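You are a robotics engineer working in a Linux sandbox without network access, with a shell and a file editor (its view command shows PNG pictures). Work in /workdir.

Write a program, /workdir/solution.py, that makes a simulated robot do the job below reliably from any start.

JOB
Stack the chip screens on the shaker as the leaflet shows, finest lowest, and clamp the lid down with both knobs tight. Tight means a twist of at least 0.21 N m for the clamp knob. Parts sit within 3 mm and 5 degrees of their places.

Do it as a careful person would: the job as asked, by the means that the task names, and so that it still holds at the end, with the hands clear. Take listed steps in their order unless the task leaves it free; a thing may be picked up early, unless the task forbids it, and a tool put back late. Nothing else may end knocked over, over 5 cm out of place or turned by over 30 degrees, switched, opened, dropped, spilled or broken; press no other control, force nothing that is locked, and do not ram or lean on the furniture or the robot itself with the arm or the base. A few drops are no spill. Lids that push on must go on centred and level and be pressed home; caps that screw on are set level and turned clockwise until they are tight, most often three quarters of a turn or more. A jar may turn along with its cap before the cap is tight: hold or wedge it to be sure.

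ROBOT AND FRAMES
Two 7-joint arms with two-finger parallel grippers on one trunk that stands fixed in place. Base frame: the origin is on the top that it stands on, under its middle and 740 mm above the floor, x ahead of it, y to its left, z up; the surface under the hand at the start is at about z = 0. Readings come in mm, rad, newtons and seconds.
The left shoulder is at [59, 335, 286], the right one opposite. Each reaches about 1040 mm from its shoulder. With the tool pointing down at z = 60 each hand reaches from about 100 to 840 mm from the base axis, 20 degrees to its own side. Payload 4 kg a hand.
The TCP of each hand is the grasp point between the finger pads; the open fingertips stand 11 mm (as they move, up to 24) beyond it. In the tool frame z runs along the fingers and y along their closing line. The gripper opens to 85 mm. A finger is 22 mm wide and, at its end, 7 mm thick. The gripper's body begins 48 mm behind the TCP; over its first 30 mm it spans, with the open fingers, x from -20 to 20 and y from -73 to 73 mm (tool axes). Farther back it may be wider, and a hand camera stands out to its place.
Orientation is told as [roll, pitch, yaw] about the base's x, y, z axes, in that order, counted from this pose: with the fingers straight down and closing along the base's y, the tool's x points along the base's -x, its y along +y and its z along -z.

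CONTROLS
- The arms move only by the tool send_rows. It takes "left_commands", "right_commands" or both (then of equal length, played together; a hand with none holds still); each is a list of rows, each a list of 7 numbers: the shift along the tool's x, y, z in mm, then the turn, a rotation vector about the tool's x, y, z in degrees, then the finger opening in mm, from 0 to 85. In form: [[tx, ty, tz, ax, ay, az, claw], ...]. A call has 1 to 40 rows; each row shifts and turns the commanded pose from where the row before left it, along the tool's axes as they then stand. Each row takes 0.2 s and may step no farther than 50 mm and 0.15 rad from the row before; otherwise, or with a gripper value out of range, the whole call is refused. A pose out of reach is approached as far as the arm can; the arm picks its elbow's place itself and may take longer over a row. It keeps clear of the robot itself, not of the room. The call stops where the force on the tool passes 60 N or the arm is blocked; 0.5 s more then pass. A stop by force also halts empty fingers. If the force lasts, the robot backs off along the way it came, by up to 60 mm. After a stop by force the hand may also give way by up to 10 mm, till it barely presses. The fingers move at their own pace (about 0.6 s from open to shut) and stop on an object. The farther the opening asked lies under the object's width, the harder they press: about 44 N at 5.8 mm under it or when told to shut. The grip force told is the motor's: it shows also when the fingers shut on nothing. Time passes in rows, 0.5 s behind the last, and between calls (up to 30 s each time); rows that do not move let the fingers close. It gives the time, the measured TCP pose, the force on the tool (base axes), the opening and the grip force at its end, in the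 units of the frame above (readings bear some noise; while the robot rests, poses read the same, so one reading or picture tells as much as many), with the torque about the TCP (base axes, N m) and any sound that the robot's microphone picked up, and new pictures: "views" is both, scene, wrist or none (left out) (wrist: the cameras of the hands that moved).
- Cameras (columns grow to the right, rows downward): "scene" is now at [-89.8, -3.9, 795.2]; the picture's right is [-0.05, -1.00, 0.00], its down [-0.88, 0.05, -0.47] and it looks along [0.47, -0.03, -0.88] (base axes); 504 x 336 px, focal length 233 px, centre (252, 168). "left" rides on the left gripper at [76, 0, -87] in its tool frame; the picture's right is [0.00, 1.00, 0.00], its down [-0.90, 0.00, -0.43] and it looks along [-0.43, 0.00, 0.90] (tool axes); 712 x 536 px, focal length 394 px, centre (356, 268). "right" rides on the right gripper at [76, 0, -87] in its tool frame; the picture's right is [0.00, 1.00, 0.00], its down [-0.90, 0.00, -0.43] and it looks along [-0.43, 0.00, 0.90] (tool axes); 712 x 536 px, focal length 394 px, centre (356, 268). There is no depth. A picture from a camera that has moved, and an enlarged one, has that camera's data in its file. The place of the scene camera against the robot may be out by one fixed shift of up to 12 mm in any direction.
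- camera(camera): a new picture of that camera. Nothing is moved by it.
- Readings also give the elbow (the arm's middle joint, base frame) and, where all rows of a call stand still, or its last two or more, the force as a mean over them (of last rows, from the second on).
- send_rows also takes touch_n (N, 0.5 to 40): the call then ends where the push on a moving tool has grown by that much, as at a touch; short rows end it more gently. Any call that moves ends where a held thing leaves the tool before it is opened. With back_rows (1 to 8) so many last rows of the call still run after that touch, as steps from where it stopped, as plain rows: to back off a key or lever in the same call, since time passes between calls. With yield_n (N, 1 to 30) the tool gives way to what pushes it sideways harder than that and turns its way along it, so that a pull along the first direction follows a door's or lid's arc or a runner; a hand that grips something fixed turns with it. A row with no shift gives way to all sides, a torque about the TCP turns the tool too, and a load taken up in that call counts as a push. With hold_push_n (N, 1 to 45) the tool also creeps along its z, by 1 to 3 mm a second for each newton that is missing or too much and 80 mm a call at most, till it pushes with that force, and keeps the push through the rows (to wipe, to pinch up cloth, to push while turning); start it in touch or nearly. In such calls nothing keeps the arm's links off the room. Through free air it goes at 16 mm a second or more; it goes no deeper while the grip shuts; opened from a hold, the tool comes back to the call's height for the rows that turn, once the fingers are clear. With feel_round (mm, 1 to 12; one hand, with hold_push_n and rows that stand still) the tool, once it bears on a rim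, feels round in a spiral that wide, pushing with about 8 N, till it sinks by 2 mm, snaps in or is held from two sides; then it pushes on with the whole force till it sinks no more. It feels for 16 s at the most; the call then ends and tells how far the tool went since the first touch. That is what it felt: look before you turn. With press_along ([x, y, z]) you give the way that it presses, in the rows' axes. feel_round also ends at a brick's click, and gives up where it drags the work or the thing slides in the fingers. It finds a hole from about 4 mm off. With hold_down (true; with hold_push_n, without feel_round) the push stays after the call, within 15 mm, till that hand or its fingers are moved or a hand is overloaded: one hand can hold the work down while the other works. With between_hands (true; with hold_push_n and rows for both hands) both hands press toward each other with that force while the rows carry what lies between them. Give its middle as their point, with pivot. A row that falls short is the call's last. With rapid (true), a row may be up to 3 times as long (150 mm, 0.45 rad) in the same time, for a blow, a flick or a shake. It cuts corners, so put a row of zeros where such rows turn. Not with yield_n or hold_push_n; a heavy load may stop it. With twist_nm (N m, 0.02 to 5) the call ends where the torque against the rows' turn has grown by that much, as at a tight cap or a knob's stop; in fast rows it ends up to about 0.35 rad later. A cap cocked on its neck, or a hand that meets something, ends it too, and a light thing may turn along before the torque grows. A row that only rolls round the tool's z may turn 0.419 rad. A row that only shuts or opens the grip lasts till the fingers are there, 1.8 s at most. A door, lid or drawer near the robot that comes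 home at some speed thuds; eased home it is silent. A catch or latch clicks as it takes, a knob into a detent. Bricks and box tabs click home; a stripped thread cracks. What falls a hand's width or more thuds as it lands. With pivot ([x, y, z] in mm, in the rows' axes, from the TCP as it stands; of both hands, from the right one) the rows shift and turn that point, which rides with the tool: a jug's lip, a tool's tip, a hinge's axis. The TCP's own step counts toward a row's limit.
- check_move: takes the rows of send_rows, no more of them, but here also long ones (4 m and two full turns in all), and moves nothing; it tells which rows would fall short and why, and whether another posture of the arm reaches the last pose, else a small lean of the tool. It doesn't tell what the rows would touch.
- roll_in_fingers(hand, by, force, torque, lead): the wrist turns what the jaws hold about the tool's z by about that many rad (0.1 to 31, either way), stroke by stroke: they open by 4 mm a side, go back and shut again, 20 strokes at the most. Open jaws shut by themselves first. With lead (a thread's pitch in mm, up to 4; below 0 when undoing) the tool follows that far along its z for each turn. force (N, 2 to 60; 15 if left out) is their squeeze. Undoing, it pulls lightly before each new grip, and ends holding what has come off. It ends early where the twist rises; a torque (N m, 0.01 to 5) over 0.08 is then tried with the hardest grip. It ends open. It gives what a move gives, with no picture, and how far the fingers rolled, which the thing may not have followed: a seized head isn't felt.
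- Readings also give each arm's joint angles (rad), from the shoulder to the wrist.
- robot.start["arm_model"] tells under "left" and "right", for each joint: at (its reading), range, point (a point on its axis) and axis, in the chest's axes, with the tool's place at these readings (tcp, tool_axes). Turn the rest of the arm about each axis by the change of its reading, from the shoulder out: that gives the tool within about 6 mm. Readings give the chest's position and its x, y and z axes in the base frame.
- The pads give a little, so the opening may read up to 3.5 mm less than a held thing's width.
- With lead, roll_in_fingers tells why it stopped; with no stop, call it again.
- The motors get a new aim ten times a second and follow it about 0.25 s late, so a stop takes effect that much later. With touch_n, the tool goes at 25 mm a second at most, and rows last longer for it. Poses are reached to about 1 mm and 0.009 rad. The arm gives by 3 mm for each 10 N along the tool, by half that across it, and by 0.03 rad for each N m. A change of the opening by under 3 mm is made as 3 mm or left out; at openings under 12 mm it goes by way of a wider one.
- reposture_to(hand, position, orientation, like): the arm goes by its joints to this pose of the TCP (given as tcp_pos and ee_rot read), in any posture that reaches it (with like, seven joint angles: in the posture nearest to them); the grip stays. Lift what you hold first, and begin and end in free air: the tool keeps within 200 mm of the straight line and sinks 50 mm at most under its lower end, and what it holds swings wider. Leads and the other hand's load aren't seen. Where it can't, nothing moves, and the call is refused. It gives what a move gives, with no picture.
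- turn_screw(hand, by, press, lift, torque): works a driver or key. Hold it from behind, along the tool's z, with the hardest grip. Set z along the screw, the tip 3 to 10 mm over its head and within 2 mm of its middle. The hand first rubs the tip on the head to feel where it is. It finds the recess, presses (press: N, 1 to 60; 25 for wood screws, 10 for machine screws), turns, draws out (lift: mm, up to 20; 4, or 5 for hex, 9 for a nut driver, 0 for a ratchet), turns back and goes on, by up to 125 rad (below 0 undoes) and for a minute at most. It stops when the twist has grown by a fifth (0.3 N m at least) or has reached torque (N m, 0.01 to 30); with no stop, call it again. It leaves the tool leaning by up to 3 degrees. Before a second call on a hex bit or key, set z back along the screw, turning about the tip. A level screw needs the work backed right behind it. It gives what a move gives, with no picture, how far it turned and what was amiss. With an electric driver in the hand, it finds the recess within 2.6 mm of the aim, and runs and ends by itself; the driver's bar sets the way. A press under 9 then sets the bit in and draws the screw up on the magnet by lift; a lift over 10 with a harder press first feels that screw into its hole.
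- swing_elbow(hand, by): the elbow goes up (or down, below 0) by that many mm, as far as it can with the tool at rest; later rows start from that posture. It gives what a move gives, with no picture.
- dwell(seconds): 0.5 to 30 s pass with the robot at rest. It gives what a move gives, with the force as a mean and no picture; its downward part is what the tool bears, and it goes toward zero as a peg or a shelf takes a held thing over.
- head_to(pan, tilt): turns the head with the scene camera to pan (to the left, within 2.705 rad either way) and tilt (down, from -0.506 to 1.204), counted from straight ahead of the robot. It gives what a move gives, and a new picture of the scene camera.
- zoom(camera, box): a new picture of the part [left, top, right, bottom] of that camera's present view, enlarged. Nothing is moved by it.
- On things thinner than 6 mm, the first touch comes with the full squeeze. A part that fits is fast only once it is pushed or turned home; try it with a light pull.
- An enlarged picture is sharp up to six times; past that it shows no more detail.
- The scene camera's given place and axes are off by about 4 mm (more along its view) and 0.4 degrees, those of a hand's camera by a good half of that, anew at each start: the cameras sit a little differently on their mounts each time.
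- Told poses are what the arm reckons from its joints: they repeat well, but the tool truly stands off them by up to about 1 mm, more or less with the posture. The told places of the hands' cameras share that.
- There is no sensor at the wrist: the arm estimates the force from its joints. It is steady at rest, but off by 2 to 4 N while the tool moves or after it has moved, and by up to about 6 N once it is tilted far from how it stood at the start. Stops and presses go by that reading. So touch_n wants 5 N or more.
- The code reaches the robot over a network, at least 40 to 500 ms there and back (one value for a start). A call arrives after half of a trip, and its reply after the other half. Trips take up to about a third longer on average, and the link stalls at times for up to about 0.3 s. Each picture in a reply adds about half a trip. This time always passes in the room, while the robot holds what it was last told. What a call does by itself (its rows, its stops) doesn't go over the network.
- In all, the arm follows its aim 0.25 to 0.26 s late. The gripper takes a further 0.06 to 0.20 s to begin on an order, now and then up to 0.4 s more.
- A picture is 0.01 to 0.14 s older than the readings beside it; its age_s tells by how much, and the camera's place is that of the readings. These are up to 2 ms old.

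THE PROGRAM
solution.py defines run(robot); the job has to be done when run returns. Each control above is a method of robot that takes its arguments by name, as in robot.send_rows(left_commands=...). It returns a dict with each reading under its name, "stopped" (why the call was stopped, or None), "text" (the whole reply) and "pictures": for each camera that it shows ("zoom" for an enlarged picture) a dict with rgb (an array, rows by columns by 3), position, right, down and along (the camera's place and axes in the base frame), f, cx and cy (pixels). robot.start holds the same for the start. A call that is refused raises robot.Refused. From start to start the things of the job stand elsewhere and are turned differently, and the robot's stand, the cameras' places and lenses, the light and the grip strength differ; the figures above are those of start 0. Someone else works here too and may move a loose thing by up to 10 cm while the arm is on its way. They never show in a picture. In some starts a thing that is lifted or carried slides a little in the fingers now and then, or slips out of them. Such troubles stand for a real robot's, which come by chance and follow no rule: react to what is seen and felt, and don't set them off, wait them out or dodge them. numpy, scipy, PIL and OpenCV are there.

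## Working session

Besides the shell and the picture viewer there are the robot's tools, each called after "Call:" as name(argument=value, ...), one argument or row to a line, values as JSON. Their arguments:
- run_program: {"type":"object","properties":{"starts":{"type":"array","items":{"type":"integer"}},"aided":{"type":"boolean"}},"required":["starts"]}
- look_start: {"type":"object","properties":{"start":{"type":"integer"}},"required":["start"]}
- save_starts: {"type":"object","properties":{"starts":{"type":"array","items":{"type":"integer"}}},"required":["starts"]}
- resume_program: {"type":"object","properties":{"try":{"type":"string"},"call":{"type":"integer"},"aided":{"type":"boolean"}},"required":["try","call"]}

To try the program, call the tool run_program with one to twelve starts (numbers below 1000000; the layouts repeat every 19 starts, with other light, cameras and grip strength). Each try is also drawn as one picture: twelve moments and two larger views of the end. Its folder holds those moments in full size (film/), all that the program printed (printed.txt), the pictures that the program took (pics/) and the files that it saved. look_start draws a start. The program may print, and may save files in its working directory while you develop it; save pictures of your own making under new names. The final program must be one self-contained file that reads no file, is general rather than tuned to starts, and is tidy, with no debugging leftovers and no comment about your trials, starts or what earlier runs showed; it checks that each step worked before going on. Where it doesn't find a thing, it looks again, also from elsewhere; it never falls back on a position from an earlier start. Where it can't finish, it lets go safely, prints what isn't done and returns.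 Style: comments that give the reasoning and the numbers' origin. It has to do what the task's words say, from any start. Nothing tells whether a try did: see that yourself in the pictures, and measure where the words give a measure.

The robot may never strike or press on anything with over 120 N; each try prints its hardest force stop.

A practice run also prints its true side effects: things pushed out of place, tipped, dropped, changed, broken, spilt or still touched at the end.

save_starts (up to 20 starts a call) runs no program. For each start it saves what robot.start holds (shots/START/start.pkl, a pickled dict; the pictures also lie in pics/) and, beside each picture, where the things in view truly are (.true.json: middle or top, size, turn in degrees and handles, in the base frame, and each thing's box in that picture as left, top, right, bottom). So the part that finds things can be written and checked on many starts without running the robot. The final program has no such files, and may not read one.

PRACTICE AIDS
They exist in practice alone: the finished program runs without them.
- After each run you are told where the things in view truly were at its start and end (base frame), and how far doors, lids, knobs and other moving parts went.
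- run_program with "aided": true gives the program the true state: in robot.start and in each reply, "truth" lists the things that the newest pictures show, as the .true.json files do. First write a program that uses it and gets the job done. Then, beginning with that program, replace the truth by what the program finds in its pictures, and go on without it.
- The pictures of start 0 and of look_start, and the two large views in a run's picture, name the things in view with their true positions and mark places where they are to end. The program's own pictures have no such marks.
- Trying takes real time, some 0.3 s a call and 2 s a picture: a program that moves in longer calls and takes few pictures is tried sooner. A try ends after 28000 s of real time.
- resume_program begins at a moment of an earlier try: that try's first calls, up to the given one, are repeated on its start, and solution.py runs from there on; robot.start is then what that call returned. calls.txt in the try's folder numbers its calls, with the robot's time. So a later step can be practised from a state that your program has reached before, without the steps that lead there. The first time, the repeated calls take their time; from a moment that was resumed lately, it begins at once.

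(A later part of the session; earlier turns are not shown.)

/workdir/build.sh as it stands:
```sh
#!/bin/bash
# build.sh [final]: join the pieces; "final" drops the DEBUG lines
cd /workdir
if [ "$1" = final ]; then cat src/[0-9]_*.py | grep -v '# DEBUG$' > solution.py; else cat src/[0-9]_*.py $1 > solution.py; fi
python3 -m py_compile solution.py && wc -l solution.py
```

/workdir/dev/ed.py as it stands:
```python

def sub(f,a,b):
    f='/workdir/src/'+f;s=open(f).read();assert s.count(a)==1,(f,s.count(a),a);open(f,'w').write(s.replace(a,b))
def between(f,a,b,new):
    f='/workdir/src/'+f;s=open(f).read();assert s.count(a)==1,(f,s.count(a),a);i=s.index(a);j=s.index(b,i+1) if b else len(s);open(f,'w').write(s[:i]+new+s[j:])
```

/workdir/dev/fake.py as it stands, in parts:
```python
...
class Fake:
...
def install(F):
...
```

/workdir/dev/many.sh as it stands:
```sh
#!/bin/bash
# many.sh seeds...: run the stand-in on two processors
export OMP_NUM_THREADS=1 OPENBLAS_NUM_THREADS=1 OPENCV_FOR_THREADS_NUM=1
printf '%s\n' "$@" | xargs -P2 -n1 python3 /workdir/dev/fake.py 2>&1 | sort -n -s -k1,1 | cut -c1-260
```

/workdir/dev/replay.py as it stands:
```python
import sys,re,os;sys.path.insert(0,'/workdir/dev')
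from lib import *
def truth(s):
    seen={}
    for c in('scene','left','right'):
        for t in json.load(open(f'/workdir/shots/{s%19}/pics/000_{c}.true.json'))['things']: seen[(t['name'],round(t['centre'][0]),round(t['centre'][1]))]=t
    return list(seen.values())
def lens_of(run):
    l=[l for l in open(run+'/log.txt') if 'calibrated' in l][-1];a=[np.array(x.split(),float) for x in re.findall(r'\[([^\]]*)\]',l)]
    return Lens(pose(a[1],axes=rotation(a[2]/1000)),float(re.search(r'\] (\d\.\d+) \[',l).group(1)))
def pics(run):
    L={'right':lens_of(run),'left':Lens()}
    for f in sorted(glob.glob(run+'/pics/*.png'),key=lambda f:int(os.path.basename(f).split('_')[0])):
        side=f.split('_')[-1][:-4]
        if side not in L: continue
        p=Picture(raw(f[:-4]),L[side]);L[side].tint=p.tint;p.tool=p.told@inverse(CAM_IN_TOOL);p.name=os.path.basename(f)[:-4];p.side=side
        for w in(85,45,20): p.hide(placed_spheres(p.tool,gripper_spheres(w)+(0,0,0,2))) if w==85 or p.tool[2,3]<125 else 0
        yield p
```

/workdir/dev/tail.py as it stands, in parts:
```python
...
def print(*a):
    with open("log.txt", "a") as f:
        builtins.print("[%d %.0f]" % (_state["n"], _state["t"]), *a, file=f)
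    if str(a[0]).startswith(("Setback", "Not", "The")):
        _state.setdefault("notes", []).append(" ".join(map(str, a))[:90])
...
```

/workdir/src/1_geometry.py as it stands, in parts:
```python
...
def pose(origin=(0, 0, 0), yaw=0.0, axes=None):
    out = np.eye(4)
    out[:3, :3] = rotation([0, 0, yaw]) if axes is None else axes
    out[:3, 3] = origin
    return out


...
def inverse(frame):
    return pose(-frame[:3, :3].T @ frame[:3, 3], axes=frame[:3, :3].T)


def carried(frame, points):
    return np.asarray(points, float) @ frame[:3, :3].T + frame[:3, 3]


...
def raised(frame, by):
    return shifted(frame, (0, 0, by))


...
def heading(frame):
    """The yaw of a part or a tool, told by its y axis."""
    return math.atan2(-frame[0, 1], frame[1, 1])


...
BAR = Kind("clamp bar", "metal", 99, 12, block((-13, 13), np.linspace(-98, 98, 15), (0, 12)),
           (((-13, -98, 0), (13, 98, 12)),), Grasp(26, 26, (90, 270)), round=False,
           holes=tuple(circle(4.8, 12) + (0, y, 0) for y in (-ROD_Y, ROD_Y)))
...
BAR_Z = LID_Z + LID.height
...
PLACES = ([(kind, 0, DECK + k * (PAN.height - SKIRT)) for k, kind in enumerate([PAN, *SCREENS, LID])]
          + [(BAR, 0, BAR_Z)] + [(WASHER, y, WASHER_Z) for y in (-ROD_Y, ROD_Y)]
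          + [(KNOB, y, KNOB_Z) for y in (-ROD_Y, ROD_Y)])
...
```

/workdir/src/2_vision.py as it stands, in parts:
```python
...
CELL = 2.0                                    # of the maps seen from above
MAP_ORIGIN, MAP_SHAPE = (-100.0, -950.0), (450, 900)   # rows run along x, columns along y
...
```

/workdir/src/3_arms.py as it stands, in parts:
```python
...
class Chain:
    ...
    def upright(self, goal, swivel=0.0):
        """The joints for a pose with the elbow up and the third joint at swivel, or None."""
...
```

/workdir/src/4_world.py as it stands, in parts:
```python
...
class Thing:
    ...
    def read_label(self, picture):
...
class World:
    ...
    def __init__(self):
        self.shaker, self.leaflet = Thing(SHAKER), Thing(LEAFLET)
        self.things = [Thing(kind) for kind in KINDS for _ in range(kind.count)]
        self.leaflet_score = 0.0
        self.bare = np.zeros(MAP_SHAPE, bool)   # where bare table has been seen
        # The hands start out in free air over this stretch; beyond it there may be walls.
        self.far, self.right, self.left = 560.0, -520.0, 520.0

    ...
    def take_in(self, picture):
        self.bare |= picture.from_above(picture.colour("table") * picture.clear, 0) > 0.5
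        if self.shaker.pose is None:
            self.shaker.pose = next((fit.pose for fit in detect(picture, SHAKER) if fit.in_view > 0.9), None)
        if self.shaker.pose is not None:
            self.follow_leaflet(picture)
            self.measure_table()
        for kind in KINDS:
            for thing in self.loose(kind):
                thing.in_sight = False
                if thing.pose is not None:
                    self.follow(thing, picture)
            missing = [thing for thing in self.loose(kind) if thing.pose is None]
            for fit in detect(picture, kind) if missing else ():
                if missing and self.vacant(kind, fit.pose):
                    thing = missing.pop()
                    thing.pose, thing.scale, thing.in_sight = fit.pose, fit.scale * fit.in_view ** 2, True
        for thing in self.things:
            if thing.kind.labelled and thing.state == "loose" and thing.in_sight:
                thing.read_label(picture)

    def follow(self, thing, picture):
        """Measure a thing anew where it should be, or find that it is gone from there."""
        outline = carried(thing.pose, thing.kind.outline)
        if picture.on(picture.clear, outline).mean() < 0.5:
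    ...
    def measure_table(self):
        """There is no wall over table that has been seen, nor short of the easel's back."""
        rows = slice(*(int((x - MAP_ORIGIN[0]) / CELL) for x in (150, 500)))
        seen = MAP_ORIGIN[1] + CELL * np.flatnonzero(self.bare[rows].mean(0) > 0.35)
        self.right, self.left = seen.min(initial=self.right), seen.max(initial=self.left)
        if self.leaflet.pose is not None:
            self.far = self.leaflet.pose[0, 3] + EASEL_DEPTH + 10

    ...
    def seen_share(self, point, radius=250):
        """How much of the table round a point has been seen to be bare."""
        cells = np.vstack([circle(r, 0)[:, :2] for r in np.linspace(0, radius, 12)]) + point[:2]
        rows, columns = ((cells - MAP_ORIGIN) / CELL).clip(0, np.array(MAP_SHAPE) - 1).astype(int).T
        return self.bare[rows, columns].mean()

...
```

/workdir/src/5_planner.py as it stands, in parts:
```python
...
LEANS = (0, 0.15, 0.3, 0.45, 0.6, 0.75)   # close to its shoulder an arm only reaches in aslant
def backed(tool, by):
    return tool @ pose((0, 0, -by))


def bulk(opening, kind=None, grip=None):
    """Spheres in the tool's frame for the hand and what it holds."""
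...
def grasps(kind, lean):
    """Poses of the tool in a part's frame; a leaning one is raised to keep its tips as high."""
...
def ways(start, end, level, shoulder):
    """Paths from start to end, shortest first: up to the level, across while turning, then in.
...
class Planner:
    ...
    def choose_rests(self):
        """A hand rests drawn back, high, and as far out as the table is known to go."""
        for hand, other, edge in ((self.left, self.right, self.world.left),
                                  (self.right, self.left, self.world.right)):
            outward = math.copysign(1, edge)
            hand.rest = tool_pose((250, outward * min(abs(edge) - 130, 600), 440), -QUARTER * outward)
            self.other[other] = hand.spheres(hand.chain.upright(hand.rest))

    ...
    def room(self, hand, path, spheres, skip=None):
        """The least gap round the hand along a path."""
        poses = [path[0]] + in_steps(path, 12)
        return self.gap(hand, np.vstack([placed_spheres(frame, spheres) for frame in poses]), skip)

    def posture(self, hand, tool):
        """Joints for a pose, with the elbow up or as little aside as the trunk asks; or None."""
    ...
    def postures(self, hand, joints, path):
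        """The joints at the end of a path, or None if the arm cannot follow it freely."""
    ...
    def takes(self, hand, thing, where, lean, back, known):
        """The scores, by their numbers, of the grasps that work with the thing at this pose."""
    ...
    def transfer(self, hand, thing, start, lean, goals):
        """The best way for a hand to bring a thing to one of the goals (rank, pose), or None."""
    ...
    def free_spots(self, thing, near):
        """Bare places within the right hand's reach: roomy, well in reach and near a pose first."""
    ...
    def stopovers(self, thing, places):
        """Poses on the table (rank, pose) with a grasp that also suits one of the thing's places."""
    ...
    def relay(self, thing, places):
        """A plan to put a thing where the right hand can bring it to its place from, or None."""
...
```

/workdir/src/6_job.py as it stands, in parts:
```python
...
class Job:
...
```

```bash
cd /workdir && cat > dev/setup.py <<'E'
import sys;sys.path.insert(0,'/workdir/dev')
from fake import *
def setup(seed):
    F=Fake(seed);install(F);S.print=lambda *a:None;job=S.Job(F);W=job.world
    for a,b in zip([W.shaker,W.leaflet]+W.things,[F.W.shaker,F.W.leaflet]+F.W.things): a.pose=b.pose.copy()
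    W.far,W.left,W.right=F.W.far,F.W.left-60,W.shaker.pose[1,3]-600;W.bare[:]=True;job.planner.choose_rests();return F,job,W
E
cat > /tmp/t.py <<'E'
import sys;sys.path.insert(0,'/workdir/dev')
from setup import *
F,job,W=setup(5);t=W.things[6];P=job.planner;print(t.pose[:3,3],math.degrees(heading(t.pose)))
for h in job.hands:
  for lean in LEANS:
    for g in grasps(BAR,lean):
        tool=t.pose@g;q=h.chain.upright(tool)
        if q is not None: print(h.side,lean,round(math.degrees(heading(tool))),q.round(1),P.posture(h,tool) is not None,P.posture(h,backed(tool,110)) is not None,round(P.room(h,[backed(tool,110),tool],bulk(46),t)))
print(job.right.chain.upper,job.right.chain.lower)
E
python3 /tmp/t.py
```

```text
[  99. -158.    0.] -138.00000000000003
left 0 -48 [ 1.5  0.8  0.   1.7 -0.   0.7  2.5] True True 26
left 0 132 [ 1.5  0.8  0.   1.7 -0.   0.7 -0.7] True True 39
left 0.15 -48 [1.5 0.7 0.  1.8 0.2 0.5 2.2] True False 14
left 0.15 -48 [ 1.4  0.8  0.   1.6 -0.1  0.9  2.6] True True 29
left 0.15 132 [ 1.4  0.8  0.   1.6 -0.1  0.9 -0.5] True True 29
left 0.15 132 [ 1.5  0.7  0.   1.8  0.2  0.5 -0.9] True False 40
left 0.3 -48 [1.6 0.7 0.  2.  0.7 0.3 1.7] False False -20
left 0.3 -48 [ 1.4  0.9  0.   1.4 -0.2  1.1  2.7] True True 30
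left 0.3 132 [ 1.4  0.9  0.   1.4 -0.2  1.1 -0.4] True True 30
left 0.3 132 [ 1.6  0.7  0.   2.   0.7  0.3 -1.4] False False -20
left 0.45 -48 [1.7 0.7 0.  2.1 1.4 0.3 0.9] False False -55
left 0.45 -48 [ 1.3  1.   0.   1.2 -0.2  1.3  2.7] True True 22
left 0.45 132 [ 1.3  1.   0.   1.2 -0.2  1.3 -0.4] True True 22
left 0.45 132 [ 1.7  0.7  0.   2.1  1.4  0.3 -2.2] False False -55
left 0.6 -48 [1.8 0.8 0.  2.1 1.8 0.5 0.4] False False -55
left 0.6 -48 [ 1.3  1.1  0.   1.  -0.3  1.5  2.7] True True 21
left 0.6 132 [ 1.3  1.1  0.   1.  -0.3  1.5 -0.4] True True 19
left 0.6 132 [ 1.8  0.8  0.   2.1  1.8  0.5 -2.7] False False -55
left 0.75 -48 [1.9 0.8 0.  2.2 2.  0.7 0.1] False True -41
left 0.75 -48 [ 1.3  1.3  0.   0.8 -0.3  1.7  2.7] True False 21
left 0.75 132 [ 1.3  1.3  0.   0.8 -0.3  1.7 -0.4] True False 2
right 0.45 -48 [1.8 0.7 0.  2.4 0.5 0.5 0.1] False False -55
right 0.6 -48 [1.8 0.7 0.  2.3 0.4 0.7 0.1] False False -55
right 0.75 -48 [1.9 0.8 0.  2.2 0.4 0.9 0.1] False False -41
420.77644896072786 314.38414400220637
```

```bash
cd /workdir && cat > /tmp/t.py <<'E'
import sys;sys.path.insert(0,'/workdir/dev')
from setup import *
F,job,W=setup(5);t=W.things[6];P=job.planner
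for x,(k,y,z) in zip(W.things[:6],PLACES): x.pose=W.shaker.pose@pose((0,y,z));x.state='placed'
place=W.shaker.pose@pose((0,0,BAR_Z));places=[(0,place),(0,place@pose(yaw=math.pi))]
print([s[:2,3].tolist() for s in P.free_spots(t,t.pose)])
goals=P.stopovers(t,places);print([(round(r),g[:2,3].tolist(),round(heading(g),1)) for r,g in goals])
for r,g in goals[::3]: print(g[:2,3],P.takes(job.left,t,g,0,40,{}))
E
python3 /tmp/t.py | cut -c1-900
```

```text
[[190.0, 60.0], [150.0, 120.0], [170.0, 0.0], [390.0, -400.0], [350.0, -440.0], [410.0, -460.0], [450.0, 280.0], [310.0, 360.0], [410.0, 320.0], [350.0, 320.0], [490.0, 240.0], [250.0, 380.0], [610.0, 160.0], [550.0, 220.0]]
[(21, [190.0, 60.0], -2.4), (21, [190.0, 60.0], -1.4), (21, [190.0, 60.0], 2.8), (21, [190.0, 60.0], -0.3), (21, [190.0, 60.0], 1.8), (19, [150.0, 120.0], -2.4), (19, [150.0, 120.0], -1.4), (19, [150.0, 120.0], 2.8), (19, [150.0, 120.0], -0.3), (19, [150.0, 120.0], 1.8), (17, [170.0, 0.0], -2.4), (17, [170.0, 0.0], -1.4), (17, [170.0, 0.0], 2.8), (17, [170.0, 0.0], -0.3), (17, [170.0, 0.0], 1.8), (13, [390.0, -400.0], -2.4), (13, [390.0, -400.0], -1.4), (16, [390.0, -400.0], 2.8), (16, [390.0, -400.0], -0.3), (13, [390.0, -400.0], 1.8), (9, [350.0, -440.0], -2.4), (10, [350.0, -440.0], -1.4), (12, [350.0, -440.0], 2.8), (12, [350.0, -440.0], -0.3), (10, [350.0, -440.0], 1.8), (9, [410.0, -460.0], -2.4), (10, [410.0, -460.0], -1.4), (12, [410.0, -460.0], 2.8), (12, [410.0, -460.0], -0.3), (10, [410.0, -460.0], 1.8)]
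[190.  60.] {0: np.float64(10.865453212917863), 1: np.float64(17.236088274391612)}
[190.  60.] {0: np.float64(17.2395720235221), 1: np.float64(13.791732599463646)}
[150. 120.] {}
[150. 120.] {}
[170.   0.] {0: np.float64(15.790349486540316), 1: 20}
[ 390. -400.] {}
[ 390. -400.] {}
[ 350. -440.] {}
[ 350. -440.] {}
[ 410. -460.] {}
```

```bash
cd /workdir && cat >> /tmp/t.py <<'E'
print('---');h=job.left
for lean in(0,.15):
  for gi,g in enumerate(grasps(BAR,lean)):
    goal=goals[0][1];q=P.posture(h,backed(t.pose@g,110))
    if q is None: continue
    tool=t.pose@g;path=[backed(tool,110),tool,raised(tool,58)];q2=P.postures(h,q,path);print(lean,gi,q.round(2),q2)
    if q2 is not None:
        w=next(ways(path[-1],raised(goal@g,58),84,h.chain.shoulder));print('  ',P.room(h,w,bulk(26,BAR,inverse(g)),t),P.postures(h,q2,w))
pl=P.transfer(h,t,t.pose,0,goals);print(pl and pl.goal[:2,3])
print(P.transfer(job.right,t,goals[0][1],0,places) is not None, P.takes(job.right,t,place,0,40,{}))
print(P.relay(t,places))
E
python3 /tmp/t.py | sed -n '/---/,$p' | cut -c1-300 | head -20
```

```text
---
0 0 [ 1.18  0.66 -0.5   1.6   0.36  0.98  2.18] [ 1.2   0.74 -0.46  1.65  0.41  0.85  2.14]
   6.1047211726181345 [ 0.73  0.45 -0.5   2.28  0.44  0.51  2.4 ]
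0 1 [ 1.18  0.66 -0.5   1.6   0.36  0.98 -0.96] [ 1.2   0.74 -0.46  1.65  0.41  0.85 -1.  ]
   6.104721172618142 [ 0.73  0.45 -0.5   2.28  0.44  0.51 -0.74]
0.15 1 [ 1.28  0.72 -0.25  1.41  0.08  1.14  2.46] [ 1.29  0.77 -0.24  1.52  0.09  0.99  2.44]
   6.1047211726181345 [ 0.89  0.47 -0.26  2.15  0.12  0.67  2.76]
0.15 2 [ 1.28  0.72 -0.25  1.41  0.08  1.14 -0.68] [ 1.29  0.77 -0.24  1.52  0.09  0.99 -0.7 ]
   6.104721172618113 [ 0.89  0.47 -0.26  2.15  0.12  0.67 -0.38]
[190.  60.]
True {0: np.float64(1.3790278245333032), 1: np.float64(4.616730868040179)}
Plan(hand=<S.Hand object at 0x7f0cf2f392b0>, start=array([[  -0.74,    0.67,    0.  ,   99.  ],
       [  -0.67,   -0.74,    0.  , -158.  ],
       [   0.  ,    0.  ,    1.  ,    0.  ],
       [   0.  ,    0.  ,    0.  ,    1.  ]]), grasp=array([[ 0.,  1.,  0.,  0.],
       [ 1., -0.,  0.,  0.],
       [ 0.,  0., -1., 26.],
       [ 0.,  0.,  0.,  1.]]), goal=array([[ -0.74,   0.67,   0.  , 190.  ],
       [ -0.67,  -0.74,  -0.  ,  60.  ],
       [ -0.  ,   0.  ,   1.  ,   0.  ],
```

```bash
cd /workdir && python3 - <<'E'
import sys;sys.path.insert(0,'/workdir/dev')
from ed import *
sub('4_world.py','''        self.bare = np.zeros(MAP_SHAPE, bool)   # where bare table has been seen
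''','''        self.table = np.zeros(MAP_SHAPE, np.uint8)   # 1 where it has been seen, bare or under a part
''')
sub('4_world.py','self.bare |= picture','self.table |= picture')
sub('4_world.py','''        for thing in self.things:
            if thing.kind.labelled and thing.state == "loose" and thing.in_sight:
                thing.read_label(picture)
''','''        for thing in self.things:
            if thing.state == "loose" and thing.in_sight:
                cells = (carried(thing.pose, thing.kind.outline * 1.2)[:, :2] - MAP_ORIGIN) / CELL
                cv2.fillConvexPoly(self.table, cv2.convexHull(cells[:, ::-1].astype(np.int32)), 1)
                if thing.kind.labelled:
                    thing.read_label(picture)
''')
sub('4_world.py','self.bare[rows].mean','self.table[rows].mean')
sub('4_world.py','self.bare[rows, columns]','self.table[rows, columns]')
sub('4_world.py','"""How much of the table round a point has been seen to be bare."""','"""How much round a point has been seen to be table."""')
E
sed -i 's/W.bare\[:\]=True/W.table[:]=1/' dev/setup.py; dev/many.sh 5 3; ./build.sh dev/tail.py
```

```text
3 OK t1079 cpu48 picks16 rep3 pics110 gap2 0  
5 OK t1052 cpu58 picks15 rep1 pics105 gap2 0  
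1736 solution.py
```

Call:
run_program(
  starts=[7,8,9,10,11,12,13,14,15,16,17,18],
)

```text
start 7: the program ran to its end; ended at 1198 s after 533 calls; force stops 0; side effects: none; picture: runs/016_start7/film.png
truly, at the start (base frame, mm): catch pan middle [413.0, 272.0, 18.0], turned -158.0 degrees; blue screen middle [123.0, -461.0, 18.0], turned -100.0 degrees; green screen middle [429.0, 51.0, 18.0], turned 35.0 degrees; yellow screen middle [373.0, -579.0, 18.0], turned -49.0 degrees; red screen middle [230.0, 192.0, 18.0], turned 25.0 degrees; screen lid middle [413.0, -413.0, 15.0], turned 95.0 degrees; clamp bar middle [152.0, -67.0, 6.0], turned 73.0 degrees; nylon washer middle [522.0, -133.0, 3.0], turned -84.0 degrees; nylon washer middle [296.0, -156.0, 3.0], turned -40.0 degrees; clamp knob middle [265.0, -445.0, 10.0], turned 149.0 degrees; clamp knob middle [291.0, -296.0, 10.0], turned 137.0 degrees
truly, at the end (base frame, mm): catch pan middle [415.0, -186.0, 58.0], turned -158.0 degrees; blue screen middle [415.0, -185.0, 86.0], turned -90.0 degrees; green screen middle [415.0, -184.0, 114.0], turned -90.0 degrees; yellow screen middle [415.0, -185.0, 142.0], turned -90.0 degrees; red screen middle [415.0, -185.0, 170.0], turned -90.0 degrees; screen lid middle [416.0, -185.0, 195.0], turned 94.0 degrees; clamp bar middle [415.0, -185.0, 216.0], turned 90.0 degrees; nylon washer middle [416.0, -103.0, 225.0], turned -83.0 degrees; nylon washer middle [415.0, -267.0, 225.0], turned -132.0 degrees; clamp knob middle [415.0, -103.0, 238.0], turned -14.0 degrees; clamp knob middle [415.0, -267.0, 238.0], turned 65.0 degrees; leaflet middle [634.0, -385.0, 133.0], turned -90.0 degrees
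real 1134 s, cpu 101; 0 notes:

start 8: the program ran to its end; ended at 510 s after 235 calls; force stops 0; side effects: none; picture: runs/016_start8/film.png
truly, at the start (base frame, mm): catch pan middle [458.0, -89.0, 18.0], turned 168.0 degrees; blue screen middle [212.0, -599.0, 18.0], turned 179.0 degrees; green screen middle [45.0, -157.0, 18.0], turned -131.0 degrees; yellow screen middle [399.0, -666.0, 18.0], turned -88.0 degrees; red screen middle [250.0, 148.0, 18.0], turned 158.0 degrees; screen lid middle [403.0, -520.0, 15.0], turned 91.0 degrees; clamp bar middle [192.0, -280.0, 6.0], turned -97.0 degrees; nylon washer middle [473.0, -249.0, 3.0], turned -176.0 degrees; nylon washer middle [235.0, -418.0, 3.0], turned 173.0 degrees; clamp knob middle [251.0, -277.0, 10.0], turned 97.0 degrees; clamp knob middle [206.0, -469.0, 10.0], turned 116.0 degrees; leaflet middle [584.0, -535.0, 133.0], turned -90.0 degrees
truly, at the end (base frame, mm): catch pan middle [365.0, -335.0, 58.0], turned 171.0 degrees; blue screen middle [365.0, -335.0, 86.0], turned -90.0 degrees; green screen middle [365.0, -336.0, 114.0], turned -90.0 degrees; yellow screen middle [365.0, -335.0, 142.0], turned -90.0 degrees; red screen middle [366.0, -336.0, 170.0], turned -91.0 degrees; screen lid middle [366.0, -335.0, 195.0], turned 90.0 degrees; clamp bar middle [192.0, -280.0, 6.0], turned -97.0 degrees; nylon washer middle [235.0, -418.0, 3.0], turned 173.0 degrees; clamp knob middle [251.0, -277.0, 10.0], turned 97.0 degrees; clamp knob middle [206.0, -469.0, 10.0], turned 116.0 degrees; leaflet middle [584.0, -535.0, 133.0], turned -90.0 degrees
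real 567 s, cpu 94; 11 notes: Setback: no hand can take the clamp bar | Setback: no hand can take the clamp bar | Setback: no hand can take the clamp bar | Not finished: too many setbacks

start 9: the program ran to its end; ended at 274 s after 64 calls; force stops 0; side effects: none; picture: runs/016_start9/film.png
truly, at the start (base frame, mm): catch pan middle [411.0, 499.0, 18.0], turned 45.0 degrees; blue screen middle [248.0, -304.0, 18.0], turned -87.0 degrees; green screen middle [526.0, 296.0, 18.0], turned -74.0 degrees; yellow screen middle [393.0, -289.0, 18.0], turned -88.0 degrees; red screen middle [224.0, 384.0, 18.0], turned 35.0 degrees; screen lid middle [395.0, -139.0, 15.0], turned 174.0 degrees; clamp bar middle [222.0, -99.0, 6.0], turned 98.0 degrees; nylon washer middle [491.0, 164.0, 3.0], turned 78.0 degrees; clamp knob middle [234.0, 179.0, 10.0], turned 92.0 degrees; clamp knob middle [72.0, -231.0, 10.0], turned -126.0 degrees; leaflet middle [584.0, -135.0, 133.0], turned -90.0 degrees
truly, at the end (base frame, mm): catch pan middle [411.0, 499.0, 18.0], turned 45.0 degrees; blue screen middle [248.0, -304.0, 18.0], turned -87.0 degrees; green screen middle [526.0, 296.0, 18.0], turned -74.0 degrees; yellow screen middle [393.0, -289.0, 18.0], turned -88.0 degrees; red screen middle [224.0, 384.0, 18.0], turned 35.0 degrees; screen lid middle [395.0, -139.0, 15.0], turned 174.0 degrees; clamp bar middle [222.0, -99.0, 6.0], turned 98.0 degrees; nylon washer middle [271.0, 40.0, 3.0], turned -59.0 degrees; nylon washer middle [491.0, 164.0, 3.0], turned 78.0 degrees; clamp knob middle [234.0, 179.0, 10.0], turned 92.0 degrees; clamp knob middle [72.0, -231.0, 10.0], turned -126.0 degrees
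real 343 s, cpu 75; 11 notes: Setback: the catch pan is not where it was | Setback: the catch pan is not where it was | Setback: the catch pan is not where it was | Not finished: too many setbacks

start 10: the program ran to its end; ended at 1326 s after 563 calls; force stops 0; side effects: none; picture: runs/016_start10/film.png
truly, at the start (base frame, mm): catch pan middle [497.0, 253.0, 18.0], turned 36.0 degrees; blue screen middle [177.0, -435.0, 18.0], turned 6.0 degrees; green screen middle [323.0, 154.0, 18.0], turned -97.0 degrees; yellow screen middle [387.0, -489.0, 18.0], turned -106.0 degrees; red screen middle [173.0, 163.0, 18.0], turned 4.0 degrees; screen lid middle [345.0, -318.0, 15.0], turned -95.0 degrees; clamp bar middle [118.0, -88.0, 6.0], turned 97.0 degrees; nylon washer middle [568.0, 77.0, 3.0], turned 121.0 degrees; nylon washer middle [418.0, 66.0, 3.0], turned 4.0 degrees; clamp knob middle [267.0, -89.0, 10.0], turned -160.0 degrees; clamp knob middle [200.0, -247.0, 10.0], turned 30.0 degrees
truly, at the end (base frame, mm): catch pan middle [416.0, -86.0, 58.0], turned 36.0 degrees; blue screen middle [416.0, -86.0, 86.0], turned -90.0 degrees; green screen middle [415.0, -85.0, 114.0], turned -90.0 degrees; yellow screen middle [415.0, -85.0, 142.0], turned -91.0 degrees; red screen middle [415.0, -84.0, 170.0], turned -90.0 degrees; screen lid middle [415.0, -85.0, 195.0], turned -96.0 degrees; clamp bar middle [415.0, -86.0, 216.0], turned 90.0 degrees; nylon washer middle [414.0, -167.0, 225.0], turned 3.0 degrees; clamp knob middle [415.0, -167.0, 238.0], turned 117.0 degrees; clamp knob middle [415.0, -3.0, 237.0], turned -104.0 degrees; leaflet middle [634.0, -285.0, 133.0], turned -90.0 degrees
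real 1202 s, cpu 81; 0 notes:

start 11: the program ran to its end; ended at 1145 s after 464 calls; force stops 0; side effects: none; picture: runs/016_start11/film.png
truly, at the start (base frame, mm): catch pan middle [532.0, 253.0, 18.0], turned -129.0 degrees; blue screen middle [288.0, -531.0, 18.0], turned 103.0 degrees; green screen middle [341.0, 149.0, 18.0], turned -99.0 degrees; yellow screen middle [442.0, -413.0, 18.0], turned -89.0 degrees; red screen middle [176.0, 212.0, 18.0], turned 8.0 degrees; screen lid middle [390.0, -271.0, 15.0], turned 88.0 degrees; clamp bar middle [232.0, -323.0, 6.0], turned -95.0 degrees; nylon washer middle [489.0, 130.0, 3.0], turned 99.0 degrees; nylon washer middle [539.0, 17.0, 3.0], turned 63.0 degrees; clamp knob middle [189.0, 100.0, 10.0], turned 87.0 degrees; clamp knob middle [417.0, -574.0, 10.0], turned 86.0 degrees; leaflet middle [634.0, -285.0, 133.0], turned -90.0 degrees
truly, at the end (base frame, mm): catch pan middle [415.0, -85.0, 58.0], turned -128.0 degrees; blue screen middle [416.0, -84.0, 86.0], turned -90.0 degrees; green screen middle [415.0, -84.0, 114.0], turned -90.0 degrees; yellow screen middle [415.0, -84.0, 142.0], turned -90.0 degrees; red screen middle [415.0, -84.0, 170.0], turned -91.0 degrees; screen lid middle [415.0, -84.0, 195.0], turned 87.0 degrees; clamp bar middle [416.0, -84.0, 216.0], turned -90.0 degrees; clamp knob middle [415.0, -167.0, 238.0], turned 17.0 degrees; clamp knob middle [415.0, -3.0, 238.0], turned -17.0 degrees; leaflet middle [634.0, -285.0, 133.0], turned -90.0 degrees
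real 1083 s, cpu 90; 0 notes:

start 12: the program ran to its end; ended at 780 s after 362 calls; force stops 0; side effects: screen knob1 is still touched; picture: runs/016_start12/film.png
truly, at the start (base frame, mm): catch pan middle [476.0, 169.0, 18.0], turned -163.0 degrees; blue screen middle [288.0, -466.0, 18.0], turned 108.0 degrees; green screen middle [194.0, 50.0, 18.0], turned 169.0 degrees; yellow screen middle [456.0, -445.0, 18.0], turned -86.0 degrees; red screen middle [394.0, 397.0, 18.0], turned -41.0 degrees; screen lid middle [425.0, -282.0, 15.0], turned 171.0 degrees; clamp bar middle [186.0, -134.0, 6.0], turned 26.0 degrees; nylon washer middle [563.0, -29.0, 3.0], turned 153.0 degrees; nylon washer middle [284.0, 153.0, 3.0], turned 167.0 degrees; clamp knob middle [202.0, -224.0, 10.0], turned 81.0 degrees; clamp knob middle [245.0, -297.0, 10.0], turned 81.0 degrees; leaflet middle [634.0, -285.0, 133.0], turned -90.0 degrees
truly, at the end (base frame, mm): catch pan middle [415.0, -85.0, 58.0], turned -101.0 degrees; blue screen middle [415.0, -85.0, 86.0], turned -90.0 degrees; green screen middle [415.0, -86.0, 114.0], turned -90.0 degrees; yellow screen middle [415.0, -85.0, 142.0], turned -90.0 degrees; red screen middle [416.0, -84.0, 170.0], turned -90.0 degrees; screen lid middle [415.0, -84.0, 195.0], turned 172.0 degrees; clamp bar middle [415.0, -84.0, 216.0], turned 90.0 degrees; nylon washer middle [415.0, -167.0, 225.0], turned 156.0 degrees; clamp knob middle [202.0, -224.0, 10.0], turned 81.0 degrees; clamp knob middle [245.0, -296.0, 68.0], turned 81.0 degrees; leaflet middle [634.0, -285.0, 133.0], turned -90.0 degrees
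real 736 s, cpu 96; 3 notes: Setback: the blue screen is not where it was | Setback: no way to carry the knob | Not finished: holding

start 13: the program ran to its end; ended at 1163 s after 510 calls; force stops 0; side effects: none; picture: runs/016_start13/film.png
truly, at the start (base frame, mm): catch pan middle [244.0, 239.0, 18.0], turned -172.0 degrees; blue screen middle [132.0, -582.0, 18.0], turned -63.0 degrees; green screen middle [320.0, 10.0, 18.0], turned -90.0 degrees; yellow screen middle [350.0, -583.0, 18.0], turned -53.0 degrees; red screen middle [156.0, 43.0, 18.0], turned 174.0 degrees; screen lid middle [419.0, -403.0, 15.0], turned 116.0 degrees; clamp bar middle [205.0, -311.0, 6.0], turned 118.0 degrees; nylon washer middle [223.0, -81.0, 3.0], turned 73.0 degrees; nylon washer middle [430.0, -3.0, 3.0], turned 50.0 degrees; clamp knob middle [262.0, -147.0, 10.0], turned 84.0 degrees; clamp knob middle [162.0, -106.0, 10.0], turned 92.0 degrees
truly, at the end (base frame, mm): catch pan middle [415.0, -186.0, 58.0], turned -171.0 degrees; blue screen middle [415.0, -186.0, 86.0], turned -90.0 degrees; green screen middle [416.0, -186.0, 114.0], turned -90.0 degrees; yellow screen middle [414.0, -185.0, 142.0], turned -90.0 degrees; red screen middle [414.0, -186.0, 170.0], turned -90.0 degrees; screen lid middle [415.0, -185.0, 195.0], turned 116.0 degrees; clamp bar middle [414.0, -186.0, 216.0], turned 90.0 degrees; nylon washer middle [415.0, -104.0, 225.0], turned 104.0 degrees; nylon washer middle [415.0, -268.0, 225.0], turned 51.0 degrees; clamp knob middle [415.0, -267.0, 237.0], turned -18.0 degrees; clamp knob middle [415.0, -103.0, 238.0], turned 119.0 degrees; leaflet middle [630.0, -407.0, 133.0], turned -90.0 degrees
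real 1087 s, cpu 85; 0 notes:

start 14: the program ran to its end; ended at 1672 s after 686 calls; force stops 0; side effects: none; picture: runs/016_start14/film.png
truly, at the start (base frame, mm): catch pan middle [369.0, 482.0, 18.0], turned -105.0 degrees; blue screen middle [242.0, -408.0, 18.0], turned 141.0 degrees; green screen middle [363.0, 282.0, 18.0], turned -108.0 degrees; yellow screen middle [419.0, -294.0, 18.0], turned 3.0 degrees; red screen middle [198.0, 378.0, 18.0], turned -177.0 degrees; screen lid middle [358.0, -119.0, 15.0], turned -84.0 degrees; clamp bar middle [181.0, 84.0, 6.0], turned 23.0 degrees; nylon washer middle [580.0, 369.0, 3.0], turned -44.0 degrees; nylon washer middle [248.0, 264.0, 3.0], turned -59.0 degrees; clamp knob middle [210.0, -44.0, 10.0], turned 9.0 degrees; clamp knob middle [224.0, -137.0, 10.0], turned -41.0 degrees; leaflet middle [634.0, -135.0, 133.0], turned -90.0 degrees
truly, at the end (base frame, mm): catch pan middle [416.0, 65.0, 58.0], turned 45.0 degrees; blue screen middle [416.0, 65.0, 86.0], turned -90.0 degrees; green screen middle [416.0, 65.0, 114.0], turned -90.0 degrees; yellow screen middle [415.0, 65.0, 142.0], turned -90.0 degrees; red screen middle [415.0, 64.0, 170.0], turned -89.0 degrees; screen lid middle [415.0, 65.0, 195.0], turned -80.0 degrees; clamp bar middle [415.0, 65.0, 216.0], turned 90.0 degrees; nylon washer middle [415.0, -17.0, 224.0], turned -66.0 degrees; clamp knob middle [415.0, -17.0, 237.0], turned -134.0 degrees; clamp knob middle [415.0, 147.0, 238.0], turned -59.0 degrees; leaflet middle [634.0, -135.0, 133.0], turned -90.0 degrees
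real 1593 s, cpu 110; 1 notes: Setback: the clamp bar slipped out (stopped in row 6 (right hand): the held thing left the

start 15: the program ran to its end; ended at 1473 s after 636 calls; force stops 0; side effects: none; picture: runs/016_start15/film.png
truly, at the start (base frame, mm): catch pan middle [509.0, 206.0, 18.0], turned 85.0 degrees; blue screen middle [143.0, -451.0, 18.0], turned -4.0 degrees; green screen middle [313.0, 159.0, 18.0], turned -102.0 degrees; yellow screen middle [389.0, -551.0, 18.0], turned 17.0 degrees; red screen middle [266.0, 334.0, 18.0], turned -33.0 degrees; screen lid middle [394.0, -304.0, 15.0], turned 86.0 degrees; clamp bar middle [164.0, -42.0, 6.0], turned 42.0 degrees; nylon washer middle [283.0, 56.0, 3.0], turned 15.0 degrees; nylon washer middle [81.0, 135.0, 3.0], turned 28.0 degrees; clamp knob middle [263.0, -306.0, 10.0], turned -66.0 degrees; clamp knob middle [196.0, -321.0, 10.0], turned -163.0 degrees; leaflet middle [579.0, -274.0, 133.0], turned -91.0 degrees
truly, at the end (base frame, mm): catch pan middle [365.0, -84.0, 58.0], turned -7.0 degrees; blue screen middle [365.0, -85.0, 86.0], turned -89.0 degrees; green screen middle [365.0, -85.0, 114.0], turned -90.0 degrees; yellow screen middle [364.0, -84.0, 142.0], turned -90.0 degrees; red screen middle [365.0, -85.0, 170.0], turned -90.0 degrees; screen lid middle [364.0, -86.0, 195.0], turned 87.0 degrees; clamp bar middle [365.0, -86.0, 216.0], turned 90.0 degrees; clamp knob middle [365.0, -167.0, 237.0], turned -162.0 degrees; clamp knob middle [365.0, -3.0, 238.0], turned -171.0 degrees; leaflet middle [579.0, -274.0, 133.0], turned -91.0 degrees
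real 1368 s, cpu 173; 4 notes: Setback: the green screen is not where it was | Setback: the left hand cannot rise | Setback: the left hand cannot rise | Setback: the left hand cannot rise

start 16: the program ran to its end; ended at 587 s after 342 calls; force stops 0; side effects: screen washer1 is still touched; picture: runs/016_start16/film.png
truly, at the start (base frame, mm): catch pan middle [573.0, 74.0, 18.0], turned 176.0 degrees; blue screen middle [121.0, -462.0, 18.0], turned -5.0 degrees; green screen middle [284.0, -94.0, 18.0], turned 11.0 degrees; yellow screen middle [395.0, -694.0, 18.0], turned 157.0 degrees; red screen middle [165.0, 137.0, 18.0], turned 20.0 degrees; screen lid middle [379.0, -480.0, 15.0], turned -90.0 degrees; clamp bar middle [201.0, -281.0, 6.0], turned 113.0 degrees; nylon washer middle [425.0, -123.0, 3.0], turned -175.0 degrees; nylon washer middle [90.0, -164.0, 3.0], turned -116.0 degrees; clamp knob middle [285.0, -488.0, 10.0], turned 1.0 degrees
truly, at the end (base frame, mm): catch pan middle [416.0, -285.0, 58.0], turned 176.0 degrees; blue screen middle [415.0, -285.0, 86.0], turned -90.0 degrees; green screen middle [415.0, -285.0, 114.0], turned -90.0 degrees; yellow screen middle [415.0, -286.0, 142.0], turned -90.0 degrees; red screen middle [415.0, -286.0, 170.0], turned -90.0 degrees; screen lid middle [415.0, -285.0, 195.0], turned -91.0 degrees; clamp bar middle [415.0, -286.0, 216.0], turned 90.0 degrees; nylon washer middle [415.0, -367.0, 225.0], turned -115.0 degrees; nylon washer middle [173.0, 20.0, 59.0], turned -111.0 degrees; clamp knob middle [285.0, -488.0, 10.0], turned 1.0 degrees; clamp knob middle [118.0, -575.0, 10.0], turned -110.0 degrees
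real 648 s, cpu 97; 2 notes: Setback: the washer has swung too far in the fingers | Not finished: holding

start 17: the program ran to its end; ended at 1332 s after 562 calls; force stops 0; side effects: none; picture: runs/016_start17/film.png
truly, at the start (base frame, mm): catch pan middle [387.0, -45.0, 18.0], turned -6.0 degrees; blue screen middle [121.0, -661.0, 18.0], turned -175.0 degrees; green screen middle [336.0, -192.0, 18.0], turned -94.0 degrees; yellow screen middle [279.0, -644.0, 18.0], turned 109.0 degrees; red screen middle [114.0, -116.0, 18.0], turned 170.0 degrees; screen lid middle [451.0, -581.0, 15.0], turned 94.0 degrees; clamp bar middle [207.0, -382.0, 6.0], turned 129.0 degrees; nylon washer middle [623.0, -320.0, 3.0], turned 159.0 degrees; nylon washer middle [554.0, -320.0, 3.0], turned 4.0 degrees; clamp knob middle [310.0, -502.0, 10.0], turned 90.0 degrees; leaflet middle [634.0, -585.0, 133.0], turned -90.0 degrees
truly, at the end (base frame, mm): catch pan middle [414.0, -385.0, 58.0], turned -7.0 degrees; blue screen middle [415.0, -385.0, 86.0], turned -90.0 degrees; green screen middle [415.0, -385.0, 114.0], turned -90.0 degrees; yellow screen middle [415.0, -386.0, 142.0], turned -90.0 degrees; red screen middle [415.0, -385.0, 170.0], turned -90.0 degrees; screen lid middle [416.0, -384.0, 195.0], turned 92.0 degrees; clamp bar middle [415.0, -385.0, 216.0], turned 90.0 degrees; nylon washer middle [415.0, -467.0, 224.0], turned 4.0 degrees; clamp knob middle [415.0, -467.0, 237.0], turned 6.0 degrees; clamp knob middle [415.0, -303.0, 238.0], turned -141.0 degrees; leaflet middle [635.0, -585.0, 133.0], turned -90.0 degrees
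real 1197 s, cpu 129; 1 notes: Setback: the fingers met something at the washer

start 18: the program ran to its end; ended at 1329 s after 588 calls; force stops 0; side effects: none; picture: runs/016_start18/film.png
truly, at the start (base frame, mm): catch pan middle [483.0, 346.0, 18.0], turned -39.0 degrees; blue screen middle [229.0, -474.0, 18.0], turned -73.0 degrees; green screen middle [358.0, 154.0, 18.0], turned -107.0 degrees; yellow screen middle [438.0, -466.0, 18.0], turned -86.0 degrees; red screen middle [130.0, 172.0, 18.0], turned -11.0 degrees; screen lid middle [301.0, -296.0, 15.0], turned 94.0 degrees; clamp bar middle [555.0, 102.0, 6.0], turned -152.0 degrees; nylon washer middle [549.0, -66.0, 3.0], turned -25.0 degrees; nylon washer middle [319.0, -104.0, 3.0], turned 37.0 degrees; clamp knob middle [228.0, -81.0, 10.0], turned 108.0 degrees; clamp knob middle [177.0, -313.0, 10.0], turned 179.0 degrees; leaflet middle [623.0, -319.0, 133.0], turned -90.0 degrees
truly, at the end (base frame, mm): catch pan middle [415.0, -85.0, 58.0], turned -41.0 degrees; blue screen middle [415.0, -85.0, 86.0], turned -90.0 degrees; green screen middle [416.0, -84.0, 114.0], turned -90.0 degrees; yellow screen middle [415.0, -85.0, 142.0], turned -90.0 degrees; red screen middle [416.0, -85.0, 170.0], turned -90.0 degrees; screen lid middle [414.0, -85.0, 195.0], turned 125.0 degrees; clamp bar middle [415.0, -85.0, 216.0], turned -90.0 degrees; nylon washer middle [415.0, -168.0, 224.0], turned -56.0 degrees; clamp knob middle [415.0, -167.0, 237.0], turned -34.0 degrees; clamp knob middle [415.0, -3.0, 238.0], turned -172.0 degrees; leaflet middle [623.0, -319.0, 133.0], turned -90.0 degrees
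real 1203 s, cpu 79; 0 notes:
```

```bash
cd /workdir && cat > dev/lg.sh <<'E'
#!/bin/bash
# lg.sh run [context]: the log round setbacks
grep -n -B${2:-3} -A${3:-2} -E "Setback|Not fin|stop: send|SOUND|check:" /workdir/runs/$1/log.txt | cut -d' ' -f1- | sed 's/^[0-9]*[-:]//' | cut -c1-${4:-190} | uniq -f2
E
chmod +x dev/lg.sh; for s in 9 12 14 15 16 17; do echo "=== $s"; dev/lg.sh 016_start$s 3 2 | head -24; done
```

```text
=== 9
[15 39] calibrated [ 3.13 -1.73  2.54] [ 0.8 -1.8  3.1] 1.0 [365.9   65.15] -0.0033 0.21 6
[15 39] found [('shaker', 366.0, 65.0), ('leaflet', 491.0, -134.0), ('catch pan', 412.0, 498.0), ('blue screen', 249.0, -301.0), ('green screen', 527.0, 296.0), ('yellow screen', 393.0, -285
[15 39]    relay catch pan left 0.0 [412. 498.] [350. 280.]
[18 62] Setback: the catch pan is not where it was
[21 74]    relay catch pan left 0.0 [414. 499.] [350. 280.]
[23 89] Setback: the catch pan is not where it was
[26 98]    relay catch pan left 0.0 [414. 499.] [350. 280.]
[28 111] Setback: the catch pan is not where it was
[31 121]    relay catch pan left 0.0 [414. 499.] [350. 280.]
[33 134] Setback: the catch pan is not where it was
[36 144]    relay catch pan left 0.0 [414. 499.] [350. 280.]
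[38 156] Setback: the catch pan is not where it was
[41 166]    relay catch pan left 0.0 [414. 499.] [350. 280.]
[43 179] Setback: the catch pan is not where it was
[46 189]    relay catch pan left 0.0 [413. 499.] [350. 280.]
[48 203] Setback: the catch pan is not where it was
[51 212]    relay catch pan left 0.0 [414. 499.] [350. 280.]
[53 224] Setback: the catch pan is not where it was
[56 234]    relay catch pan left 0.0 [414. 499.] [350. 280.]
[58 248] Setback: the catch pan is not where it was
[61 258]    relay catch pan left 0.0 [414. 499.] [350. 280.]
[63 272] Setback: the catch pan is not where it was
[64 274] Not finished: too many setbacks
=== 12
[39 100]    set down catch pan (0, 0) 0.1 [-0.5  0.4] [ 1.8 -0.6  1.6]
[42 104]    inspect catch pan [-0.4  0.8  0.5] [ 0.1 -0.  -0. ] s0.98 v0.90 e0.09
[54 127]    relay blue screen right 0.0 [ 292. -463.] [ 350. -580.]
[59 142] Setback: the blue screen is not where it was
[66 162] fit blue screen [ 259.9 -539.2] -161 [ 1.  0. -1. -1.] tool yaw 109 -90
[76 183]    grip blue screen 4.0 [ 0.2 -0.6  0.2] [0.2 0.  0.3] s0.74 v0.41 e0.03
-
[347 738]    relay knob left 0.0 [ 247. -294.] [ 470. -260.]
[362 779]    grip knob 32.8 [-2.4  0.6  3. ] [-0.   0.1 -0. ] s1.00 v0.63 e0.07
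[362 779]    grip knob 32.8 [-2.2  0.6  2.9] [-0.1  1.1 -0.1] s1.00 v0.62 e0.06
[362 779] Setback: no way to carry the knob
[362 779] Not finished: holding
=== 14
[279 537] fit clamp bar [181.3  84.8] -67  tool yaw -157 -90
[292 553]    grip clamp bar 26.0 [0.2 0.  1.7] [ 0.  -2.4  0.1] s0.86 v0.56 e0.18
[292 553]    grip clamp bar 26.0 [-1.3 -0.1  3.7] [ 0.9 -1.1  0.1] s0.88 v0.55 e0.18
[294 555]    stop: send_rows stopped in row 6 (right hand): the held thing left the tool; the commanded pose is now the measured one
[294 555] Setback: the clamp bar slipped out (stopped in row 6 (right hand): the held thing left the tool; the commanded pose is now the measured one)
[299 571] fit clamp bar [216.8 118.2] -45  tool yaw -135 -90
[313 591]    grip clamp bar 26.0 [0.4 0.6 1.6] [-0.  -2.4  0. ] s0.86 v0.53 e0.21
=== 15
[111 229]    set down blue screen (0, 0) -0.2 [0.  0.9] [-0.2  0.2  0.7]
[114 232]    inspect blue screen [-0.1  0.4  0.1] [-0.3  0.1  0.3] s0.95 v0.90 e0.15
[116 236] fit green screen [313.  159.3] -12 [ 1. -4.  0.  0.] tool yaw -102 -90
[121 241] Setback: the green screen is not where it was
[128 260] fit green screen [358.1 103.7] -11 [1. 0. 0. 0.] tool yaw -101 -90
[141 277]    grip green screen 3.9 [ 0.6 -0.9  0. ] [0.  0.  0.1] s0.79 v0.41 e0.11
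-
[455 894]    grip knob 32.9 [-0.5  0.3 -0.1] [-0.  -0.7  0.2] s1.00 v0.66 e0.06
[460 902]    set down knob (0, 0) 0.6 [ 0.1 -0.6] [-2.3  0.7  3.1]
[463 905] fit knob [ 410.1 -260.7] 17  tool yaw 137 120
[464 920] Setback: the left hand cannot rise
[465 921] fit knob [ 410.1 -260.7] 17  tool yaw 77 120
[466 933] Setback: the left hand cannot rise
[467 934] fit knob [ 410.1 -260.7] 17  tool yaw -163 -120
[468 952] Setback: the left hand cannot rise
[469 953]    relay knob left 0.0 [ 410. -261.] [ 350. -260.]
[484 993]    grip knob 32.9 [-0.6 -0.7 -0.5] [ 0.  -0.   0.1] s1.00 v0.62 e0.07
=== 16
[335 580]    grip washer 22.4 [ 1.8  2.4 -1.5] [-0.4 -1.2 -0.5] s1.00 v0.55 e0.03
[342 586]    grip washer 22.4 [ 0.2 -0.1 -0.6] [-0.  -0.1  0.1] s1.00 v0.55 e0.03
[342 586]    grip washer 22.4 [ 0.3 -0.1 -0.8] [-0.   0.2 -0.1] s1.00 v0.55 e0.03
[342 586] Setback: the washer has swung too far in the fingers
[342 586] Not finished: holding
=== 17
[318 568]    set down washer (0, 0) 0.1 [-0.  -0.5] [-0.6 -0.3  1.9]
[321 572]    inspect washer [ 0.1  0.6 -1. ] [0.1 0.1 0. ] s0.92 v1.00 e0.18
[321 572] fit washer [ 622.  -320.1] 0  tool yaw 60 90
[331 584] Setback: the fingers met something at the washer
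[332 586] fit washer [ 622.3 -319.6] 0  tool yaw -120 -90
[347 616]    grip washer 23.7 [ 0.1 -0.7 -0.1] [ 0.  -0.2 -0.1] s1.00 v0.58 e0.06
```

```bash
cd /workdir && ls runs/016_start9/pics | grep png | head -16 | tr '\n' ' '; ls runs/016_start17/pics | grep png | awk -F_ '$1>60 && $1<80' | tr '\n' ' '; grep -n "" runs/016_start17/calls.txt | sed -n 320,334p | tr '\n' ';'; grep -v "grip \|mesh\|inspect\|set down" runs/016_start8/log.txt | cut -c1-600 | uniq -f2 | grep -v "fit "
```

```text
000_left.png 000_right.png 000_scene.png 004_right.png 007_right.png 009_right.png 012_right.png 015_right.png 017_right.png 020_right.png 025_left.png 029_left.png 032_left.png 036_left.png 039_left.png 043_left.png 065_right.png 075_right.png 077_right.png 320:320 571.8 s send_rows;321:321 572.0 s camera;322:322 575.1 s send_rows;323:323 575.2 s camera;324:324 575.9 s check_move;325:325 577.1 s send_rows;326:326 577.3 s camera;327:327 578.9 s send_rows;328:328 580.0 s send_rows;329:329 581.0 s send_rows;330:330 582.1 s send_rows;331:331 583.9 s send_rows;332:332 585.6 s send_rows;333:333 591.5 s send_rows;334:334 601.6 s reposture_to;[9 36] calibrated [-0.07  0.01 -4.74] [0.6 0.3 0.9] 1.0085 [ 365.09 -335.75] -0.005 0.25 4
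[12 45] found [('shaker', 365.0, -336.0), ('leaflet', 488.0, -538.0), ('catch pan', 460.0, -95.0), ('blue screen', 213.0, -594.0), ('green screen', 51.0, -160.0), ('yellow screen', 398.0, -662.0), ('red screen', 250.0, 151.0), ('lid', 402.0, -522.0), ('clamp bar', 193.0, -280.0), ('washer', 235.0, -418.0), ('washer', 474.0, -250.0), ('knob', 206.0, -469.0), ('knob', 252.0, -278.0)] 634.0 -950.0 691.387719222074
[83 186]    relay green screen left 0.0 [  46. -156.] [170.   0.]
[235 510] Setback: no hand can take the clamp bar
[235 510] Not finished: too many setbacks
```

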